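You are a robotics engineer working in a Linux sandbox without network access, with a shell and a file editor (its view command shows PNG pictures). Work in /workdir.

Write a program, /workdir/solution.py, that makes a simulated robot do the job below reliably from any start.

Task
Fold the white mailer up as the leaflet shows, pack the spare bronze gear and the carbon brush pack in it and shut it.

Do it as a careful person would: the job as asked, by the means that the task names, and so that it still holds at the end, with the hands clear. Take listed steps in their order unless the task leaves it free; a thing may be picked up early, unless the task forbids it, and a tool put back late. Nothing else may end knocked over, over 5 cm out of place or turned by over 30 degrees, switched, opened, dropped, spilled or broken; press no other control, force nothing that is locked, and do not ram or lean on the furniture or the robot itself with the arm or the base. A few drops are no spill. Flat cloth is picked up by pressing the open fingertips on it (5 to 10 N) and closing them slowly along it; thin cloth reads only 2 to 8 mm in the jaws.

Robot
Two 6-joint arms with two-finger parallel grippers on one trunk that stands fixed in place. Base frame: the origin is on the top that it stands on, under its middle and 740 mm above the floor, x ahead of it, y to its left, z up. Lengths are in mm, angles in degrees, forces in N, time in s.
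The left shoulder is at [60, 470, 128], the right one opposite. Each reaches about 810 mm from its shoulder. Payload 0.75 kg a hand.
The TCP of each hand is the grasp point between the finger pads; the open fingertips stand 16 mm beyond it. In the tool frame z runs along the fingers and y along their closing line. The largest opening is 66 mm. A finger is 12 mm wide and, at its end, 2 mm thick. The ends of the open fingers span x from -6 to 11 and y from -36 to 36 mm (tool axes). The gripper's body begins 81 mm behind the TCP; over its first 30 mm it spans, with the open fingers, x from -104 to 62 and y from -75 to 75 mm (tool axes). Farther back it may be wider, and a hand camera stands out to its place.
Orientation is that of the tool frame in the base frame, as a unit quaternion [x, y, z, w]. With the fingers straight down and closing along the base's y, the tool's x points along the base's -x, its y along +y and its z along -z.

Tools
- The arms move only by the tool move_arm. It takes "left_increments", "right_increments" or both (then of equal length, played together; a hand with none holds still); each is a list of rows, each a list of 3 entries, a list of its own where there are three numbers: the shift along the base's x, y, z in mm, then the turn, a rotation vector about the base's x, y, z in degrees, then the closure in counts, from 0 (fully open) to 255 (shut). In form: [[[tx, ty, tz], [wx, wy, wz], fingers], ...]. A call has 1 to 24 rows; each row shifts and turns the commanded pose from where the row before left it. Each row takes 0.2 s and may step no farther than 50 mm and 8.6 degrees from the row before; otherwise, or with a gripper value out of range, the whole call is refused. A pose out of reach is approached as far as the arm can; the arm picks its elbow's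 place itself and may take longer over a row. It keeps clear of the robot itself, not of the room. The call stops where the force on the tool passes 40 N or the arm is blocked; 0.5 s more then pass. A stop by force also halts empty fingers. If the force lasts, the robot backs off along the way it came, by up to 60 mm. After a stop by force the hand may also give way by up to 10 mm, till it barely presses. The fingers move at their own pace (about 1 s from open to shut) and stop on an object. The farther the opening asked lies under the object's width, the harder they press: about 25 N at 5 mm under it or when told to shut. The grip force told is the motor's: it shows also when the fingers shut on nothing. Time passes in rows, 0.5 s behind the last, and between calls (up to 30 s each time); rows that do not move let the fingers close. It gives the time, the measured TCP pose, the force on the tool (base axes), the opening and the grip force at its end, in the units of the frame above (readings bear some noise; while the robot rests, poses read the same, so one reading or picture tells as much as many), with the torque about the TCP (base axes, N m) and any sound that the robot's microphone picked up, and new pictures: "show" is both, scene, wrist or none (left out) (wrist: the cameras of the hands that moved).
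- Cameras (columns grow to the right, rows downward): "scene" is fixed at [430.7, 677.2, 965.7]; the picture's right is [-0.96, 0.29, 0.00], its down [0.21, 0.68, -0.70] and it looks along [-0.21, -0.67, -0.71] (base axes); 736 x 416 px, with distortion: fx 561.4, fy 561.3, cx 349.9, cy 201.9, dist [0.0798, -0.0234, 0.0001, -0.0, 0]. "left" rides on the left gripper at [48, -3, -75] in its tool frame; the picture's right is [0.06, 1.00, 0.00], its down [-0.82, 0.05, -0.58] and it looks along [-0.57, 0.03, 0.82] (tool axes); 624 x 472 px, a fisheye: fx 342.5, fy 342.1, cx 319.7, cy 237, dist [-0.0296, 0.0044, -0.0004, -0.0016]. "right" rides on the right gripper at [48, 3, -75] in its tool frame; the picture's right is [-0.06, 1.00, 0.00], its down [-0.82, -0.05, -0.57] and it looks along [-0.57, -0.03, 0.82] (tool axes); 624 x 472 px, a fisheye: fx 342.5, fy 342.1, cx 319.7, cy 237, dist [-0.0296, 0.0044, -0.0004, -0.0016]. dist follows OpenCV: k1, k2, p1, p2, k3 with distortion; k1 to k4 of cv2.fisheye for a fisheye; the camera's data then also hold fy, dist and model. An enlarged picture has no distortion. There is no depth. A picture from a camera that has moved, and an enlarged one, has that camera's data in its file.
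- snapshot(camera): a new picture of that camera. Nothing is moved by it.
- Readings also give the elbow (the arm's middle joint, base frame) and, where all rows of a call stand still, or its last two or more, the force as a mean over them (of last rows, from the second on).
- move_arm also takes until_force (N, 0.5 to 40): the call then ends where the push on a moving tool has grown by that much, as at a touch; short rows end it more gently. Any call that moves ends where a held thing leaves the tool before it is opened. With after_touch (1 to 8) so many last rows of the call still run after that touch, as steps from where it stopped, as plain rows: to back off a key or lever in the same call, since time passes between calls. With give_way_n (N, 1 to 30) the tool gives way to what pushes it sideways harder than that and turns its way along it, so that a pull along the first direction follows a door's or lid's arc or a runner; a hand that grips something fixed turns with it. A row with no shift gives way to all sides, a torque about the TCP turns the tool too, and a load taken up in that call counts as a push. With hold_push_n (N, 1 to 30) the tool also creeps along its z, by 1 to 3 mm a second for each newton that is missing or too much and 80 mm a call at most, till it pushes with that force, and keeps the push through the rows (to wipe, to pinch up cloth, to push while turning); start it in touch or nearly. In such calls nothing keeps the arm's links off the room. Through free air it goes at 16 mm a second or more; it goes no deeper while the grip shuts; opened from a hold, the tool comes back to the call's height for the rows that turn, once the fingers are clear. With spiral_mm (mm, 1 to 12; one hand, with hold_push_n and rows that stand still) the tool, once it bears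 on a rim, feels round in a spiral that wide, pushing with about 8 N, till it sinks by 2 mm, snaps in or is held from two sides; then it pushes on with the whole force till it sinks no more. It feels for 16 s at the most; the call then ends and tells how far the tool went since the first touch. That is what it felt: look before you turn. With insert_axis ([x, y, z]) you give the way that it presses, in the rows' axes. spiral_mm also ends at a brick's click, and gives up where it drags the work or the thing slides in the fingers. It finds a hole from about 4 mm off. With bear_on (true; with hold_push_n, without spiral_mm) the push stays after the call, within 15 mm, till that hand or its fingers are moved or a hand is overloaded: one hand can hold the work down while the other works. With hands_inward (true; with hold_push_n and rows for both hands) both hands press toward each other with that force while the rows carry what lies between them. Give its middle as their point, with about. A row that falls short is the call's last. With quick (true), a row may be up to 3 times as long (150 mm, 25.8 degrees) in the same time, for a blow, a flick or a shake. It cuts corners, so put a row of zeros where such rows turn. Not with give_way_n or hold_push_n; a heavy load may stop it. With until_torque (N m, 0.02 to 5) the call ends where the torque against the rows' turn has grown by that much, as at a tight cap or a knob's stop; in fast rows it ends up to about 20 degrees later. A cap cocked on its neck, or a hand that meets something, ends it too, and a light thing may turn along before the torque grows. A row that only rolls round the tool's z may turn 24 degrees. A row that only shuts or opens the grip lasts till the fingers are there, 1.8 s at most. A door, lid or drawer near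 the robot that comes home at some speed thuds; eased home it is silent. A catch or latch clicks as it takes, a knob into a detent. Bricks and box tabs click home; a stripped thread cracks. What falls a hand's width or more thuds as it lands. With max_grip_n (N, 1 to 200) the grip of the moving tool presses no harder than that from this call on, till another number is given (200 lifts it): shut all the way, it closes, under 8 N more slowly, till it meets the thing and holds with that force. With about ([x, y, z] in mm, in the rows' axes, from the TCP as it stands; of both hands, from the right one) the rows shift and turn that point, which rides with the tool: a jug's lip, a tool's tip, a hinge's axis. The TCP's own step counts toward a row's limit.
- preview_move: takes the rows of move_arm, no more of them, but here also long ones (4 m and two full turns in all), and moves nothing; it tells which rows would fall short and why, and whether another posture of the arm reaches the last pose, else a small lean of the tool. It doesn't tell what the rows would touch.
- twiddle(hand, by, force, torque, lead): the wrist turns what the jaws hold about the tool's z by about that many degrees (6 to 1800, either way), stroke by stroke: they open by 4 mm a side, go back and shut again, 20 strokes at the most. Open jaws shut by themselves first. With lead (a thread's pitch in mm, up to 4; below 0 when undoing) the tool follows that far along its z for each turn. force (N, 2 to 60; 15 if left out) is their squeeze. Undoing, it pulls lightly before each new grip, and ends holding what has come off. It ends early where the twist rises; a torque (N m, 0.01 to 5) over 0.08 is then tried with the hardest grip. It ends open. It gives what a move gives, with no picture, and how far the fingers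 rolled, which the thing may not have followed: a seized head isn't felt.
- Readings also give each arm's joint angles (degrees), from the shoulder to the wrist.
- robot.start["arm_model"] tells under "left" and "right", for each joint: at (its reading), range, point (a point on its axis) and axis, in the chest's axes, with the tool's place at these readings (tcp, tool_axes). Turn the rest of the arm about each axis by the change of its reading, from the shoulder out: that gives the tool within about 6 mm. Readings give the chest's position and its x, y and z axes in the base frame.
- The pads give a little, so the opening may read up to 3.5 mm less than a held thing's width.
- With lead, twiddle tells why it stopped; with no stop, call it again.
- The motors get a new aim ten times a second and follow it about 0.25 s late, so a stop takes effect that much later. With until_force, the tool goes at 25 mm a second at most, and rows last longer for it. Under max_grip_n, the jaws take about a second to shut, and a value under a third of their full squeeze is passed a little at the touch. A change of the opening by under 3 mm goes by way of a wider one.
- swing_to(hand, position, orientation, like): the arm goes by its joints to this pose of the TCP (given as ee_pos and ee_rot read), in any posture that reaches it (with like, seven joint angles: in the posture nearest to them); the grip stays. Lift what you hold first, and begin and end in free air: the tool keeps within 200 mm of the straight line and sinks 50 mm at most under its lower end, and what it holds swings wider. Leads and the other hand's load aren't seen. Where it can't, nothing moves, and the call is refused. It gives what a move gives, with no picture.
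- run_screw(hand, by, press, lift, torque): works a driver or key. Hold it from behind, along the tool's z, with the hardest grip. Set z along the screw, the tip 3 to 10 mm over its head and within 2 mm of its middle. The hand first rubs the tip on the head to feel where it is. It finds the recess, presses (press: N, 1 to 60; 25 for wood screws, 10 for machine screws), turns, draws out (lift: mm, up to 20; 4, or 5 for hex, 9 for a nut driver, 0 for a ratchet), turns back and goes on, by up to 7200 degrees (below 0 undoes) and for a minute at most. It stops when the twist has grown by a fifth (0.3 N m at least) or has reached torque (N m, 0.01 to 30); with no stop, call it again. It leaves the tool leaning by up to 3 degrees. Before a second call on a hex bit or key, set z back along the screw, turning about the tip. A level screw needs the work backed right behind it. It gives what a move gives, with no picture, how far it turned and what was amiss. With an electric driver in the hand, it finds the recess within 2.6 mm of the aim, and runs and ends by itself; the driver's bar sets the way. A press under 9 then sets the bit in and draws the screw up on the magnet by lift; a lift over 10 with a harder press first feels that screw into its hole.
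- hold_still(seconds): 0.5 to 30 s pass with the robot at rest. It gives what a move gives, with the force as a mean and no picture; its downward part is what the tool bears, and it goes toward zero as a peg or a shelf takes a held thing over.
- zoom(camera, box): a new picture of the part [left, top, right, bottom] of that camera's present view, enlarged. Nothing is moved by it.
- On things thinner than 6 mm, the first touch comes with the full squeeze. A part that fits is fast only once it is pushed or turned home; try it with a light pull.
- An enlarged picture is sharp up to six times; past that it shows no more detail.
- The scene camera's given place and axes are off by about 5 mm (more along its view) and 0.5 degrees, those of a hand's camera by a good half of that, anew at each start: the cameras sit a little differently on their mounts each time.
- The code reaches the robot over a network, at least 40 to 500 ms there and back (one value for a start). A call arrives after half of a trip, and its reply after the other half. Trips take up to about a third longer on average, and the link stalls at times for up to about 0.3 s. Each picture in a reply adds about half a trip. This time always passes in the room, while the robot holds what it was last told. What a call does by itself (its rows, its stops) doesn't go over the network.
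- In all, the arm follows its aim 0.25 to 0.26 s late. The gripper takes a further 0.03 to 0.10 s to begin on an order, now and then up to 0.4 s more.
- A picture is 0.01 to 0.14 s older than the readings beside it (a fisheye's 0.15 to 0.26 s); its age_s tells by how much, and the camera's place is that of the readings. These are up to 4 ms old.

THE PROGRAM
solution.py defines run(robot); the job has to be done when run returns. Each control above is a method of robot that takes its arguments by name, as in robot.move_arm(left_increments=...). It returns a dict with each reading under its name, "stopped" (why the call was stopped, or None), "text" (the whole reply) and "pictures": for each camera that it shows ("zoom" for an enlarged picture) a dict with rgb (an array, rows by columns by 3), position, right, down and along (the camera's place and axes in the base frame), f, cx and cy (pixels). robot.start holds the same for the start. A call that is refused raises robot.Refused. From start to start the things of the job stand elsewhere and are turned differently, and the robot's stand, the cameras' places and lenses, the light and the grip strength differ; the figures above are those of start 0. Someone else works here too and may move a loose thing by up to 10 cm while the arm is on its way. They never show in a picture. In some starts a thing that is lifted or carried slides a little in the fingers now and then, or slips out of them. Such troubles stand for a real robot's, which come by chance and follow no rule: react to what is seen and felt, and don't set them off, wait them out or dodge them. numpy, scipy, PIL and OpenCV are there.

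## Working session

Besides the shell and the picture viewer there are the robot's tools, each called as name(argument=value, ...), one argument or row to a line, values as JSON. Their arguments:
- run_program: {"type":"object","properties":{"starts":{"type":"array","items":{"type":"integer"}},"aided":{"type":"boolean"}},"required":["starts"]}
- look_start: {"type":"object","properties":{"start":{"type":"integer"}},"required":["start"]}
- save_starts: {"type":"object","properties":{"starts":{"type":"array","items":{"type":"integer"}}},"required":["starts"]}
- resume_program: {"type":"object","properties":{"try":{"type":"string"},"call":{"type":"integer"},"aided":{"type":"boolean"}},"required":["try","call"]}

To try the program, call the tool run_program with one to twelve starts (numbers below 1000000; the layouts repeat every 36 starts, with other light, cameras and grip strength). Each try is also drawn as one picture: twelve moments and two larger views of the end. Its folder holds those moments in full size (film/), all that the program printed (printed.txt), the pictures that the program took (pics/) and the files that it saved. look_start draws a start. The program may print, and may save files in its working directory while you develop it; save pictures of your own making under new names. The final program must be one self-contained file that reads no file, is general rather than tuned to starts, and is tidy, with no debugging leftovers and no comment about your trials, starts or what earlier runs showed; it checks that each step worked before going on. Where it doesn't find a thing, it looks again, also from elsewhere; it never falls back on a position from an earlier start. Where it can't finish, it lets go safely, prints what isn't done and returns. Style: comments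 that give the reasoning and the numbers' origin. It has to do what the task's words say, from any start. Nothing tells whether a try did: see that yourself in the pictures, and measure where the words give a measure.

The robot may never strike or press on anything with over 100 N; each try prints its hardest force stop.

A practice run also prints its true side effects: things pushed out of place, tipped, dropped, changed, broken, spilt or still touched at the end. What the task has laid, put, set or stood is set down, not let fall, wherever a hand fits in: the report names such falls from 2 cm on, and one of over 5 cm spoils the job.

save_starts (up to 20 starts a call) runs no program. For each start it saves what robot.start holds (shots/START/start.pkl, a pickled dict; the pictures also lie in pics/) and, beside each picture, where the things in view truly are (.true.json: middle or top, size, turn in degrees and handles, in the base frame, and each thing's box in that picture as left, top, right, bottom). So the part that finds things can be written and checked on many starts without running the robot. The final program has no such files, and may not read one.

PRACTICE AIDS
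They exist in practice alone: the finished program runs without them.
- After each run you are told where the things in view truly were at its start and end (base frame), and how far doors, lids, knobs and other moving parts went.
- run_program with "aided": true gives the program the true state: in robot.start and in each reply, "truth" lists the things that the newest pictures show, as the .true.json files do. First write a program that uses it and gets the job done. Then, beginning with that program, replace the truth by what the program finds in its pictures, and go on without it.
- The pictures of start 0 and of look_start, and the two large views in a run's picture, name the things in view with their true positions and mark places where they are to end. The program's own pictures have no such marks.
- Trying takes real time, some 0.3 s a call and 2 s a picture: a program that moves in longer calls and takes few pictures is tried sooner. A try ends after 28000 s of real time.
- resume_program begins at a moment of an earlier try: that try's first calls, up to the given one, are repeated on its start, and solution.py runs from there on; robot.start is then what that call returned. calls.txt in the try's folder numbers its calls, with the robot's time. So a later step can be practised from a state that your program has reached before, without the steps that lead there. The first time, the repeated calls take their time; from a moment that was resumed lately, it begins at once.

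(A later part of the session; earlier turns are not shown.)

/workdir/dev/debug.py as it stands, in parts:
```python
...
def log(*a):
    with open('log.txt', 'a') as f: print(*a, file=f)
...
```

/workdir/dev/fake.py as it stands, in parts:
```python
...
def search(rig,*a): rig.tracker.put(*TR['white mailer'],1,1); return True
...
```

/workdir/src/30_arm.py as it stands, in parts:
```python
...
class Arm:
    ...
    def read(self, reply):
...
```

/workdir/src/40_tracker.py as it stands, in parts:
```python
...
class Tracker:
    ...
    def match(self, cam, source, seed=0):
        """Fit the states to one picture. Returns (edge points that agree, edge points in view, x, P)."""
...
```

```bash
cd /workdir; f=runs/085_start274/log.txt; n=$(grep -n "checkpoint left_ears" $f | head -1 | cut -d: -f1); sed -n $((n-3)),$((n+5))p $f | cut -c1-240; n=$(grep -n "checkpoint hr" $f | head -1 | cut -d: -f1); sed -n $n,$((n+62))p $f | cut -c1-240
```

```text
#205 match left 184/208 ok (225.2,4.9) y90.2 sd[1.2 1. ] front=76~0 back=67~1 fe+=94~1 be+=89~1 fe-=93~1 be-=89~1 | 
#205 match right 172/197 ok (224.9,4.6) y90.1 sd[0.8 0.9] front=76~0 back=68~0 fe+=94~1 be+=89~1 fe-=93~1 be-=89~1 | 
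#206 see zoom | 
== checkpoint left_ears call 206 386s M(224,6) y90 back=68 front=76 be-=84 fe-=88 be+=84 fe+=89
#207 406s/834 R[-175.2  -19.9   68.4] e[-0.1  0.1 -0.2] F[-6  5 -1] | 
#208 409s/839 L[57.7 12.9 68.4] e[ 0.6  0.4 -0.8] F[7 5 4] w46.5 | 
#209 413s/844 L[58.4  8.  44.2] e[ 1.3 -1.4 -1.2] F[-3 -1 27] w10.9 | front=84 fe+=84 back=93 be+=94
#210 414s/846 R[-180.   -23.7   21.6] e[-1.2  1.3 -1. ] F[ 1 -1  5] | 
#212 match right 65/72 ok (224.6,4.1) y90.1 sd[1.1 1. ] front=86~1 back=93~1 fe+=94~1 be+=89~1 fe-=93~1 be-=89~1 | 
== checkpoint hr call 233 449s M(224,7) y90 back=93 front=84 be-=88 fe-=88 i-=-38 w-=-9 o-=50 t-=121 be+=94 fe+=84
#234 451s/929 R[-115.2  -21.5   61.6] e[2.3 0.5 0.5] F[17 -9 -4] w2.0 | M(224,7,2) y90 t1 fe+=84 o-=42 t-=70 i-=-4
#235 453s/933 R[-99.7 -32.1 111.5] e[ 1.1 -0.5 -1.2] F[-12   7  -3] w62.0 | t-=62 i-=-12 lid=-1
#236 456s/938 R[-174.9  -22.    62.6] e[-0.9  0.   0.7] F[ 0 -1  5] w62.0 | M(224,7,2) y89 t0
#237 458s/943 R[-99.  -22.7  58. ] e[-1.6 -0.7  0.7] F[-9  5  2] w49.2 | o-=68 t-=89 i-=-8
#238 460s/946 R[-69.  -23.4  56.4] e[-3.8 -1.4  0.3] F[-14   6   2] w47.5 | o-=82 back=92 t-=90 i-=-4 be-=89
#239 461s/950 R[-64.5 -23.8  47.1] e[-0.2 -1.8  2.9] F[-11   5   4] w42.9 | M(224,7,2) y90 t0 o-=85 t-=87 i-=25
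#240 463s/952 R[-64.6 -23.6  34.7] e[ 1.8 -1.6  2.9] F[-10   5   3] w38.6 | o-=87 t-=84 i-=49
== checkpoint or call 240 463s M(224,7) y90 back=91 front=84 be-=89 fe-=89 i-=49 w-=-9 o-=87 t-=84 be+=94 fe+=84
   ! stopped in row 3 (right hand): the held thing left the tool; the commanded pose is now the measured one
#242 465s/957 R[-69.3 -21.4  21. ] e[1.9 0.6 3.9] F[-9  6  0] w27.7 L[59.6  7.6 44.6] e[ 2.  -1.4 -0.8] F[ 0  2 22] w12.5 | fe-=90 o-=90 t-=94 i-=64
== checkpoint pr call 242 465s M(224,7) y90 back=91 front=84 be-=90 fe-=90 i-=64 w-=-9 o-=90 t-=94 be+=94 fe+=84
#243 466s/961 R[-72.4 -21.6  20.5] e[5.1 0.4 7.5] F[13 -5  0] w19.1 | M(224,7,1) y90 t0 o-=89 t-=86 i-=80
#244 468s/964 R[-73.4 -21.7  20.6] e[4.1 0.3 7.6] F[13 -6  0] w16.2 | t-=79 i-=90
#245 469s/967 R[-73.5 -21.7  20.6] e[ 4.5  0.3 15. ] F[ 3 -1 22] w15.5 | t-=77 i-=93
#246 470s/970 R[-74.5 -20.4  22.7] e[3.5 1.6 3.7] F[  8  -2 -12] w15.5 | M(223,7,3) y89 t1 t-=76 i-=95
#247 472s/973 R[-77.1 -21.   24.1] e[0.9 1.  5.1] F[12 -6 -6] w8.9 | M(224,7,3) y89 t1 o-=90 t-=69 i-=111
#248 473s/977 R[-77.5 -22.2  15. ] e[ 0.5 -0.2  8. ] F[ 0  0 12] w9.2 | M(224,7,2) y89 t0 fe+=83 be+=92
#249 474s/979 R[-78.7 -23.   23.4] e[-0.7 -1.   4.4] F[ 2 -1 -7] w13.9 | i-=109
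#250 476s/982 R[-77.6 -23.   24.4] e[ 0.4 -1.   5.4] F[ 4 -1 -1] w8.6 | t-=71
#251 478s/987 R[-77.9 -23.7  16.6] e[ 0.1 -1.7 11.2] F[-2  1 17] w8.9 | 
#252 480s/992 R[-80.7 -24.4  84. ] e[-0.7 -2.4  4. ] F[ 2 -2 -7] w44.6 | 
#253 482s/994 L[56.7  7.7 75.8] e[-0.8 -1.3  5.5] F[ 1  0 -7] w14.5 | back=90 be+=84
#254 485s/998 L[148.3 -21.4  97.5] e[-1.7 -1.4  2.5] F[ 0  0 -8] | M(224,7,2) y90 t0 front=80
#255 488s/1001 L[158.9 -20.2  95.7] e[-1.1 -0.2  0.7] F[-9 -6 -1] R[-160.6  -21.2  100.4] e[-0.6 -1.2  5.4] F[ 7 -6 -1] | 
   doubt outer- top- inner- [50, 48, 55, 50, 89] [-15 -55 -19 -19   0]
   doubt front [86, 50, 60, 70, 80, 90] [  0 -38 -24 -14  -4  -2]
   doubt back [93, 50, 60, 70, 80, 90] [  0 -92 -84 -78 -15  -1]
   doubt back ear+ [88, -40, -20, 0, 20, 40, 60, 80, 100, 120, 140] [  0 -26 -16 -24 -39 -46 -36 -28  -6 -38 -28]
   doubt front ear+ [93, -40, -20, 0, 20, 40, 60, 80, 100, 120, 140] [  0 -71 -29 -42 -37 -39 -43 -10  -7 -40 -43]
#258 match left 152/186 ok (224.9,5.4) y89.8 sd[1.2 1.1] front=82~1 back=90~0 fe+=88~1 be+=84~1 fe-=93~1 be-=89~1 o-=90~7 t-=86~7 i-=93~7 | 
#258 match right 103/152 ok (224.7,5.0) y89.6 sd[0.8 0.9] front=81~0 back=90~0 fe+=88~1 be+=84~1 fe-=93~1 be-=89~1 o-=90~1 t-=85~5 i-=93~7 | 
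#259 see zoom | 
== checkpoint right_side_wall call 259 489s M(224,7) y90 back=90 front=80 be-=90 fe-=89 i-=108 w-=-8 o-=90 t-=70 be+=84 fe+=82
#260 506s/1039 R[-175.4  -19.9   70.6] e[-0.3  0.1  2.1] F[-6  4  0] | 
#261 509s/1043 L[56.7  4.9 63.2] e[-0.4 -0.1 -0.3] F[8 6 2] w23.1 | 
#262 513s/1048 L[57.9 11.4 44.1] e[ 0.8  2.  -1.3] F[-3 -2 27] w13.2 | M(224,7,3) y90 t1 front=92 fe+=86 back=92
#263 515s/1053 R[-175.2  -23.1   61.5] e[-1.1 -1.1 -0.4] F[ 1 -2  4] w61.7 | 
#264 517s/1057 R[-97.9 -21.3  57. ] e[-0.5  0.7 -0.4] F[-8  6  2] w48.5 | be+=83 i-=108
#265 519s/1060 R[-64.3 -20.4  55.2] e[ 0.8  1.6 -0.9] F[-8  6  0] w47.2 | 
#266 521s/1063 R[-63.1 -19.5  44. ] e[ 1.3  2.5 -0.2] F[-9  6  0] w42.2 | fe+=85
#267 522s/1065 R[-66.1 -20.7  31.7] e[ 0.2  1.3 -0. ] F[-12   6  -2] w38.3 | 
== checkpoint or call 267 522s M(224,7) y90 back=92 front=92 be-=90 fe-=90 i-=107 w-=-8 o-=90 t-=70 be+=82 fe+=84
#268 523s/1068 R[-69.5 -17.9  17.8] e[1.7 4.1 0.7] F[-10   6   3] w28.4 | M(224,7,2) y90 t0 fe+=83 be+=80
== checkpoint pr call 268 523s M(224,7) y90 back=92 front=92 be-=90 fe-=90 i-=107 w-=-8 o-=90 t-=70 be+=80 fe+=83
#269 524s/1070 R[-74.5 -17.8  16.3] e[3.  4.2 3.3] F[14 -6 -2] w17.5 | 
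#270 525s/1073 R[-78.2 -17.6  16. ] e[-0.7  4.4  3. ] F[ 8 -3  0] w8.9 | i-=110
#271 527s/1076 R[-78.4 -17.9  14.3] e[-0.4  4.1 12.3] F[-9  5 28] w8.9 | M(225,7,1) y90 t0 t-=69
#272 528s/1080 R[-77.3 -20.8  19.4] e[0.7 1.2 0.4] F[ 3  0 -8] w14.2 | M(225,7,2) y91 t0 front=90 be+=79 t-=70 i-=106
#273 529s/1082 R[-77.9 -21.2  20.6] e[0.1 0.8 1.6] F[ 6 -2  0] w8.9 | M(226,7,2) y91 t1 t-=70 i-=110
#274 531s/1086 R[-77.8 -21.1  15.8] e[ 0.2  0.9 12.3] F[-8  4 24] w9.2 | M(226,7,1) y91 t0 be+=78
#275 533s/1090 R[-75.6 -18.9  20. ] e[2.4 3.1 1. ] F[  5  -2 -11] w14.5 | M(226,7,3) y91 t1 t-=72 i-=102
#276 534s/1093 R[-77.4 -19.5  21.1] e[0.6 2.5 2.1] F[ 0  0 -7] w8.6 | M(227,7,3) y91 t1 fe+=84 o+=2 t-=69 i-=111
#277 536s/1097 R[-77.8 -20.7  12.7] e[ 0.2  1.3 10.6] F[-9  4 23] w8.9 | M(227,7,1) y91 t0 fe+=82 o+=1 be+=76
#278 539s/1103 R[-81.1 -21.7  81.3] e[-1.1  0.3  1.3] F[ 2 -1 -7] w44.9 | M(227,7,2) y92 t0 i-=109
#279 541s/1106 L[57.  11.8 70.1] e[-0.1  2.4 -0.3] F[ 0  1 -7] w14.5 | M(228,6,2) y91 t0 fe+=83 be+=74
#280 544s/1109 L[150.7 -20.6  96.7] e[ 0.7 -0.6  1.7] F[ 0  0 -8] | front=89
#281 546s/1113 L[160.1 -20.8  95.2] e[ 0.1 -0.8  0.2] F[-10  -7  -1] R[-160.3  -19.6   97. ] e[-0.3  0.4  2. ] F[ 9 -7  1] | 
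   doubt outer- top- inner- [50, 48, 55, 50, 89] [-53 -56 -34 -57   0]
   doubt front [86, 50, 60, 70, 80, 90] [  0 -28 -31 -34  -4  -6]
   doubt back [86, 50, 60, 70, 80, 90] [-21 -76 -80 -76  -2   0]
   doubt back ear+ [84, -40, -20, 0, 20, 40, 60, 80, 100, 120, 140] [ -3 -24 -16  -8 -22 -24  -3   0 -12 -26 -34]
   doubt front ear+ [87, -40, -20, 0, 20, 40, 60, 80, 100, 120, 140] [  0 -50 -15 -14 -20 -26 -14  -4 -18 -25 -50]
```

```bash
cd /workdir; cat > dev/hemstat.py <<'EOF'
import sys,glob,re
for run in sys.argv[1:]:
  for f in sorted(glob.glob(f'/workdir/runs/{run}_start*/log.txt')):
    L=open(f).read().split('\n')
    for i,l in enumerate(L):
        m=re.match(r'== checkpoint p([rl]) call (\d+)',l)
        if not m: continue
        H=m[1].upper(); st=dict(re.findall(r'(\w+[+-]?)=(-?\d+)',l)); o=[]
        for k in L[i+1:i+16]:
            if 'click' in k: o.append('CLICK'); continue
            if 'stopped' in k: o.append('STOP'); continue
            g=re.search(H+r'\[\s*(\S+)\s+(\S+)\s+(\S+?)\s*\] e\[\s*(\S+)\s+(\S+)\s+(\S+?)\s*\] F\[\s*(\S+)\s+(\S+)\s+(\S+?)\s*\] w(\S+)',k)
            if not g: continue
            if float(g[3])>60: o.append(f'ez{g[6]}'); break
            o.append(f'z{float(g[3]):.0f}/F{g[9]}/w{float(g[10]):.0f}')
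        print(f[-20:-8].replace('_start',':'),H,'f',st.get('front'),'b',st.get('back'),' '.join(o))
EOF
python3 dev/hemstat.py 084 085 | cut -c1-200
```

```text
084:224 R f 91 b 81 z18/F-1/w18 z18/F1/w13 z17/F26/w9 z20/F-7/w14 z21/F-1/w9 z16/F23/w9 z21/F-7/w14 z22/F-1/w9 CLICK z16/F25/w9 ez1.9
084:224 L f 91 b 85 z18/F0/w20 z18/F0/w9 CLICK z11/F15/w9 ez1.5
084:227 R f 89 b 69 z16/F0/w17 z16/F0/w9 z9/F15/w9 z19/F-8/w14 z21/F-6/w9 z7/F12/w8 z19/F-8/w14 z22/F0/w9 z11/F19/w9 ez-0.
084:230 R f 89 b 79 STOP z12/F7/w18 z12/F11/w9 z11/F26/w9 z18/F-7/w14 z19/F0/w8 z17/F32/w8 z17/F-7/w14 z18/F0/w8 z16/F30/w9 ez-1.4
084:232 R f 90 b 78 STOP z12/F2/w16 z11/F7/w9 z10/F23/w9 z18/F-7/w14 z20/F0/w8 CLICK z11/F23/w9 ez-2.1
084:232 L f 85 b 85 z17/F-1/w17 z19/F-1/w8 z6/F9/w6 z20/F-8/w14 z22/F-5/w8 z7/F10/w8 z20/F-8/w14 z22/F-5/w6 z5/F11/w7 ez0.3
084:232 L f 85 b 85 z16/F-1/w17 z16/F-2/w7 z7/F15/w8 z20/F-9/w14 z22/F-4/w6 z8/F9/w6 z20/F-8/w14 z21/F-6/w6 z6/F12/w6 ez0.7
084:235 R f 90 b 87 z18/F0/w20 z18/F0/w8 z18/F29/w9 z20/F-6/w14 CLICK z22/F0/w9 ez1.4
084:235 L f 89 b 85 z18/F0/w19 z18/F1/w16 CLICK z13/F19/w9 ez0.2
084:236 R f 91 b 83 z21/F0/w18 z21/F0/w15 z21/F22/w8 CLICK z22/F-8/w14 z23/F0/w8 ez2.2
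084:236 L f 90 b 85 z21/F0/w20 z22/F1/w16 z22/F23/w16 z23/F-9/w15 z24/F-4/w9 CLICK z19/F19/w9 ez3.6
084:242 R f 91 b 78 STOP z12/F7/w17 z12/F12/w9 z12/F26/w9 z18/F-7/w14 z18/F0/w9 z14/F26/w9 z19/F-7/w13 z20/F0/w9 z14/F25/w9 ez-0.7
084:242 L f 91 b 85 z20/F-2/w16 z18/F0/w9 CLICK z16/F21/w9 ez0.2
084:251 R f 91 b 83 z18/F1/w18 z18/F4/w10 z18/F28/w9 CLICK z20/F-8/w14 z21/F-1/w9 ez-0.1
084:251 L f 90 b 85 z18/F0/w19 z18/F1/w9 CLICK z17/F29/w9 ez0.1
085:252 R f 86 b 87 z19/F1/w18 z19/F0/w8 CLICK z18/F25/w9 ez1.5
085:252 L f 86 b 86 z17/F0/w18 z18/F1/w8 CLICK z16/F26/w9 ez1.3
085:253 R f 89 b 83 z20/F0/w17 CLICK z20/F0/w8 ez3.3
085:253 L f 86 b 85 z18/F0/w19 z18/F0/w9 CLICK z15/F23/w9 ez1.
085:255 R f 88 b 86 z20/F0/w18 z20/F0/w9 CLICK z19/F23/w9 ez3.4
085:255 L f 87 b 85 z18/F1/w18 CLICK STOP z17/F1/w9 ez-0.9
085:258 R f 88 b 87 z19/F0/w20 z19/F0/w19 z19/F27/w18 z22/F-7/w15 z23/F-6/w9 CLICK z18/F23/w9 ez1.9
085:258 L f 86 b 86 z19/F0/w20 z19/F0/w16 z19/F24/w15 z19/F-9/w15 z20/F-4/w8 CLICK z14/F23/w9 ez2.1
085:263 R f 89 b 84 z19/F0/w18 z19/F1/w15 z18/F24/w9 z21/F-7/w14 CLICK z23/F-2/w9 ez1.9
085:263 L f 86 b 85 z18/F0/w18 z18/F3/w9 CLICK z15/F24/w9 ez-0.
085:266 R f 86 b 89 z19/F1/w18 z20/F0/w9 CLICK z19/F25/w9 ez1.9
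085:266 L f 85 b 88 z18/F0/w18 z19/F1/w9 CLICK z16/F23/w9 ez0.6
085:268 R f 85 b 89 STOP z12/F2/w17 z12/F6/w9 z11/F25/w9 CLICK z18/F-8/w14 z20/F-2/w8 ez-1.8
085:268 L f 85 b 87 z21/F-1/w19 z21/F0/w9 CLICK z20/F20/w9 ez3.4
085:272 R f 85 b 91 z20/F0/w20 z20/F0/w18 z20/F23/w18 z23/F-6/w14 z24/F0/w8 z21/F22/w8 z23/F-6/w14 z25/F1/w9 z18/F20/w9 ez4.
085:272 L f 85 b 89 z20/F-1/w18 z21/F0/w13 CLICK z15/F15/w9 ez2.8
085:274 R f 84 b 91 z20/F0/w19 z21/F0/w16 z21/F22/w16 z23/F-12/w16 z24/F-6/w9 z15/F12/w9 z23/F-7/w14 z24/F-1/w9 z17/F17/w9 ez4.
085:274 R f 92 b 92 z16/F-2/w18 z16/F0/w9 z14/F28/w9 z19/F-8/w14 z21/F0/w9 z16/F24/w9 z20/F-11/w14 z21/F-7/w9 z13/F23/w9 ez1.3
085:274 R f 92 b 92 z17/F0/w18 z17/F3/w9 z17/F31/w9 z19/F-8/w14 z20/F-1/w9 z14/F24/w9 z19/F-6/w14 z21/F0/w9 z12/F22/w9 ez0.6
085:278 R f 85 b 90 z21/F0/w19 z21/F3/w10 CLICK z17/F17/w9 ez4.6
085:278 L f 86 b 90 z18/F4/w12 CLICK z17/F2/w8 ez-0.3
085:282 R f 86 b 89 z20/F1/w19 z20/F2/w9 CLICK z18/F24/w9 ez1.4
085:282 L f 86 b 88 z19/F1/w18 z19/F0/w9 CLICK z14/F18/w9 ez1.2
085:287 R f 86 b 91 z21/F0/w18 z20/F0/w8 CLICK z18/F19/w9 ez3.1
085:287 L f 85 b 90 z18/F0/w18 z19/F0/w9 CLICK z15/F22/w9 ez1.3
```

```bash
cd /workdir; f=runs/085_start272/log.txt; n=$(grep -n "checkpoint pr" $f | head -1 | cut -d: -f1); sed -n $n,$((n+24))p $f | cut -c1-200; grep -n "tab\|inner" src/20_mailer.py
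```

```text
== checkpoint pr call 237 441s M(218,8) y92 back=91 front=85 be-=89 fe-=89 i-=61 w-=-5 o-=89 t-=96 be+=91 fe+=80 flap=-3
#238 442s/900 R[-72.5 -22.2  20.2] e[ 5.  -0.2  7.2] F[17 -6  0] w20.3 | M(218,8,1) y92 t0 t-=91 i-=73
#239 443s/902 R[-73.7 -22.   20.3] e[3.8 0.  7.3] F[14 -6  0] w17.8 | t-=84 i-=83
#240 444s/905 R[-73.7 -22.   20.1] e[ 4.3  0.  14.8] F[-3  2 23] w17.8 | 
#241 446s/908 R[-75.3 -22.3  23.2] e[ 2.7 -0.3  4.2] F[ 7 -2 -6] w14.0 | M(218,8,3) y92 t1 fe+=81 be+=92 t-=74 i-=99
#242 447s/910 R[-77.5 -24.   24.3] e[ 0.5 -2.   5.3] F[ 8 -3  0] w8.4 | o-=90 t-=70 i-=110
#243 448s/914 R[-77.8 -24.   20.6] e[ 0.2 -2.  13.3] F[-4  2 22] w8.4 | M(218,8,2) y92 t0 fe+=79 be+=91
#244 450s/916 R[-78.3 -22.9  22.8] e[-0.3 -0.9  3.8] F[ 1  0 -6] w13.6 | i-=108
#245 451s/919 R[-78.  -23.4  24.7] e[ 0.  -1.4  5.7] F[ 4 -2  1] w8.8 | i-=110
#246 453s/923 R[-77.7 -24.2  18. ] e[ 0.3 -2.2 12.3] F[-3  0 20] w8.8 | t-=71
#247 455s/928 R[-80.6 -23.2  84. ] e[-0.6 -1.2  4. ] F[ 2 -2 -7] w45.5 | M(219,8,2) y92 t0 be+=90 t-=80 i-=99
   ! heard: click
#248 457s/930 L[54.8  5.2 76.9] e[-2.8 -4.1  6.5] F[-1  0 -7] w14.3 | back=90 be+=82
#249 460s/934 L[148.7 -18.7  98. ] e[-1.3  1.3  3. ] F[-3 -2 -6] | M(218,8,2) y92 t0
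#250 462s/937 L[161.2 -19.9  95. ] e[1.2 0.1 0. ] F[-8 -6 -2] R[-160.4  -20.1   98.2] e[-0.4 -0.1  3.2] F[ 7 -6  0] | 
   doubt back ear+ [85, -40, -20, 0, 20, 40, 60, 80, 100, 120, 140] [  0 -41 -36 -44 -40 -43 -36 -18 -23 -42 -42]
   doubt front ear+ [92, -40, -20, 0, 20, 40, 60, 80, 100, 120, 140] [  0 -35 -14 -22 -12 -20  -9  -8 -18 -24 -20]
#253 match left 151/176 ok (225.6,6.3) y90.9 sd[1.2 1. ] front=85~0 back=91~0 fe+=85~1 be+=83~1 fe-=90~1 be-=90~1 o-=90~1 t-=86~1 i-=93~1 | 
#253 match right 105/148 ok (225.4,5.9) y90.8 sd[0.8 0.8] front=84~0 back=91~0 fe+=85~1 be+=83~1 fe-=89~0 be-=90~1 o-=89~0 t-=86~0 i-=93~0 | 
#254 see zoom | 
== checkpoint right_side_wall call 254 464s M(218,8) y92 back=90 front=84 be-=89 fe-=89 i-=99 w-=-5 o-=90 t-=81 be+=82 fe+=79 flap=-3
#255 473s/961 L[174.2 -19.3  68.5] e[-0.9  0.7 -0. ] F[ 7  5 -1] | 
#256 476s/965 R[-55.6   4.2  80.5] e[0.5 0.6 0.9] F[-5  4  3] w45.1 | 
#257 478s/968 R[-59.3   5.1  59. ] e[-3.2  1.5 -5.5] F[ 1  2 24] w45.1 | M(218,8,3) y92 t1 t-=94 i-=86
#258 480s/971 L[180.2 -24.4  21.6] e[ 1.4  0.6 -0.9] F[-1  0  5] | 
36:            'inner' + k: ('top' + k, (148.1 * s, 0), axis,
```

```bash
cd /workdir; for f in runs/085_start258/log.txt runs/084_start232/log.txt; do n=$(grep -n "checkpoint making_room" $f | head -1 | cut -d: -f1); sed -n $n,$((n+26))p $f | cut -c1-210; done; grep -h "NOTE" runs/085_*/log.txt | cut -c1-100 | sort | uniq -c
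```

```text
== checkpoint making_room call 68 88s M(184,131) y114 
#69 91s/186 L[104.5 -71.8  17.9] e[ 1.5  0.2 -0.1] F[ 0 -1  4] R[-170.8   28.6   17.5] e[-0.8  0.6 -0.5] F[-6  8  0] | 
#70 93s/188 L[104.4 -72.2   2.5] e[ 1.4 -0.2 -0.5] F[ 1  1 16] R[-171.4   28.8    0.8] e[-1.4  0.8 -2.2] F[-1  2 12] | 
   ! stopped in row 5 (left hand): the force on the tool passed its limit at 40 N (the readings are from after the stop); the commanded pose is now the measured one
#71 94s/192 L[ 83.3 -77.6   2.8] e[0. 0. 0.] F[-10  -2   0] R[-189.2   33.4    2.9] e[0. 0. 0.] F[-6  8  2] | M(192,116,2) y112 t0
NOTE the front wall stopped in row 5 (left hand): the force on the tool passed its limit at 40 N (the readings are from after the stop); the commanded pose is now the measured one
#72 95s/195 L[ 84.  -77.9   3.6] e[ 0.7 -0.3  0.8] F[-7 -2 -4] | 
#73 96s/196 R[-186.3   32.7    3.4] e[ 2.  -0.8  0.3] F[-1  1 -4] | 
#74 98s/198 R[-201.6   30.6   87.9] e[ 5.5 -3.3  6.1] F[ 1 -1 -7] w14.0 | 
#75 100s/200 R[-199.9   29.6   92.8] e[ 1.7 -1.   2.8] F[ 6 -8 -1] w14.0 | 
#76 102s/203 L[102.6 -79.1  83.6] e[ 0.3 -0.7  2.2] F[-1  1 -9] w14.0 | 
#77 105s/205 L[189.7 -79.6  91.6] e[-0.3 -0.4  1.6] F[-5 -3  4] w14.0 | 
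#78 107s/208 L[126.  -55.7 110. ] e[0.4 1.2 0. ] F[ 6  2 -4] R[-182.9   82.5  109.5] e[ 1.5 -0.1 -0.5] F[ 8 -8 -1] | 
   doubt front [0, 0, 20, 40, 60, 80, 100] [   0   -4   -4 -133 -134 -160 -158]
#81 match left 251/251 ok (191.7,117.8) y112.0 sd[1.3 1. ]  | 
#81 match right 275/276 ok (191.9,117.5) y112.1 sd[1. 1.]  | 
#82 see zoom | 
== checkpoint front_wall call 82 108s M(192,116) y112 
#83 114s/224 L[125.3   9.6  18.3] e[ 0.3 -0.4  0.3] F[-2 -1  6] R[-169.4   28.3   18.1] e[0.6 0.3 0.1] F[-5  9  2] | 
#84 116s/227 L[126.7   8.9   2.9] e[ 1.7 -1.1 -0.1] F[ 2  1 13] R[-172.6   29.2    0.8] e[-2.6  1.2 -2.2] F[ 1 -2 13] | 
#85 120s/237 L[-33.3 -59.8   3. ] e[ 1.2 -0.5 -0. ] F[14  4 14] R[-306.7   69.7    1.3] e[-5.5  1.5 -1.7] F[ 3 -5  1] | M(266,-10,2) y92 t0
#86 121s/240 L[128.1   9.3  30. ] e[ 0.2  0.5 -0. ] F[ 0  0 -8] R[-174.    29.9   30.8] e[-0.2  0.7  0.8] F[ 1 -1 -7] | 
#87 123s/241 L[169.7  -2.7 110.3] e[-0.3 -0.9  0.3] F[-9 -7 -1] R[-170.6    1.6  110.5] e[-0.6 -0.2  0.5] F[ 1  0 -6] | 
#90 match left 273/273 ok (265.5,-9.6) y92.2 sd[1.4 1.2]  | 
#90 match right 264/264 ok (266.9,-11.0) y92.3 sd[0.9 0.9]  | 
#91 126s/249 L[170.5  28.3  17.5] e[ 0.5  0.3 -0.5] F[-2 -2  6] R[-170.3   28.    17.1] e[-0.3 -0.  -0.9] F[ 0 -1  4] | 
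#92 128s/253 L[171.1  29.5   1.8] e[ 1.1  1.5 -1.2] F[-2 -1 16] R[-171.4   30.3    1.2] e[-1.4  2.3 -1.8] F[ 0  0 14] | 
== checkpoint making_room call 64 86s M(189,172) y128 
#65 89s/223 L[ 55.6 -78.   18.6] e[ 0.6 -0.   0.6] F[-1 -1  6] R[-171.    29.4   17.4] e[-1.   1.4 -0.6] F[-5 16 -1] | 
#66 91s/226 L[ 56.9 -78.8   2.6] e[ 1.9 -0.8 -0.4] F[ 2  2 20] R[-170.7   28.4    1.9] e[-0.7  0.4 -1.1] F[ 1 -6 14] | 
   ! stopped in row 5 (left hand): the force on the tool passed its limit at 40 N (the readings are from after the stop); the commanded pose is now the measured one
#67 92s/231 L[ 35.  -78.1   3.5] e[0. 0. 0.] F[-5 -1 -1] R[-187.3   39.8    4.3] e[0. 0. 0.] F[-5 12  0] | M(197,157,2) y125 t0
NOTE the front wall stopped in row 5 (left hand): the force on the tool passed its limit at 40 N (the readings are from after the stop); the commanded pose is now the measured one
#68 93s/234 L[ 35.  -78.1   3.5] e[-0.  0.  0.] F[-4  1 -7] | 
#69 94s/236 R[-186.2   38.4    6.1] e[ 0.8 -1.3  1.7] F[-1  4 -4] | 
#70 96s/239 R[-202.1   36.7   91.7] e[ 3.5 -4.   8.6] F[ 0 -1 -8] w13.9 | 
#71 98s/242 R[-201.4   35.3   93.2] e[ 0.7 -1.4  1.4] F[-3  5  1] w13.9 | 
#72 101s/245 L[ 52.9 -80.1  84. ] e[-1.9 -0.9  2.1] F[-2  2 -8] w13.9 | M(197,158,2) y125 t0
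#73 103s/249 L[190.8 -79.3  91.6] e[0.8 0.8 1.6] F[-3  2  4] w13.9 | 
#74 106s/253 L[ 76.5 -59.9 109.5] e[ 0.3  0.8 -0.5] F[ 6  1 -2] R[-189.3  150.1  112.9] e[ 0.4 -1.1  2.9] F[  6 -12   2] | 
   doubt front [0, 0, 20, 40, 60, 80, 100] [   0   -4  -74 -145 -146 -181 -171]
#77 match left 228/230 ok (194.6,159.4) y126.1 sd[1.2 1.1]  | 
#77 match right 228/233 ok (194.3,159.2) y126.1 sd[1. 1.]  | 
#78 see zoom | 
== checkpoint front_wall call 78 107s M(197,158) y125 
#79 112s/269 L[ 54.4 -77.1  17.9] e[-0.6  0.9 -0.1] F[ 6 -1  2] R[-171.3   27.2   16.4] e[-1.3 -0.8 -1.6] F[-6 14  0] | 
#80 113s/273 L[ 58.4 -77.9   2.7] e[ 3.4  0.1 -0.3] F[ 6  0 13] R[-169.4   28.6    2.1] e[ 0.6  0.6 -0.9] F[ 0  0 12] | 
#82 120s/296 L[-188.5  -57.7    3.6] e[ 0.4 -5.3  0.6] F[14 -1 12] R[-311.4  169.7    3. ] e[-3.3  3.8  0. ] F[  2 -11   4] | M(275,-9,2) y91 t0
#83 121s/298 L[ 62.3 -83.5  31.4] e[ 0.7 -4.2  1.4] F[-1 -1 -7] R[-173.1   32.4   33.1] e[-0.5  2.3  3.1] F[ 0  0 -9] | M(275,-10,2) y90 t0
#84 123s/301 L[170.8   1.9 110.1] e[0.8 0.6 0.1] F[-8 -7 -2] R[-169.5    0.3  110.3] e[0.5 1.5 0.3] F[ 1  0 -8] | 
#87 match left 263/269 ok (274.0,-9.1) y91.4 sd[1.4 1.3]  | 
#87 match right 264/273 ok (274.3,-9.2) y91.4 sd[1. 1.]  | 
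#88 126s/311 L[169.1  29.7  16.4] e[-0.9  1.7 -1.6] F[ 1 -1  4] R[-169.7   28.1   18.9] e[0.3 0.1 0.9] F[ 1 -3  5] | 
#89 128s/314 L[171.5  29.6   2.7] e[ 1.5  1.6 -0.3] F[-1 -1 16] R[-170.3   28.4    2.6] e[-0.3  0.4 -0.4] F[-1  0 21] | 
     10 NOTE done
      1 NOTE the front wall stopped in row 5 (left hand): the force on the tool passed its limit at 40 N (th
      1 NOTE the gear stopped in row 3 (right hand): the held thing left the tool; the commanded pose is now
```

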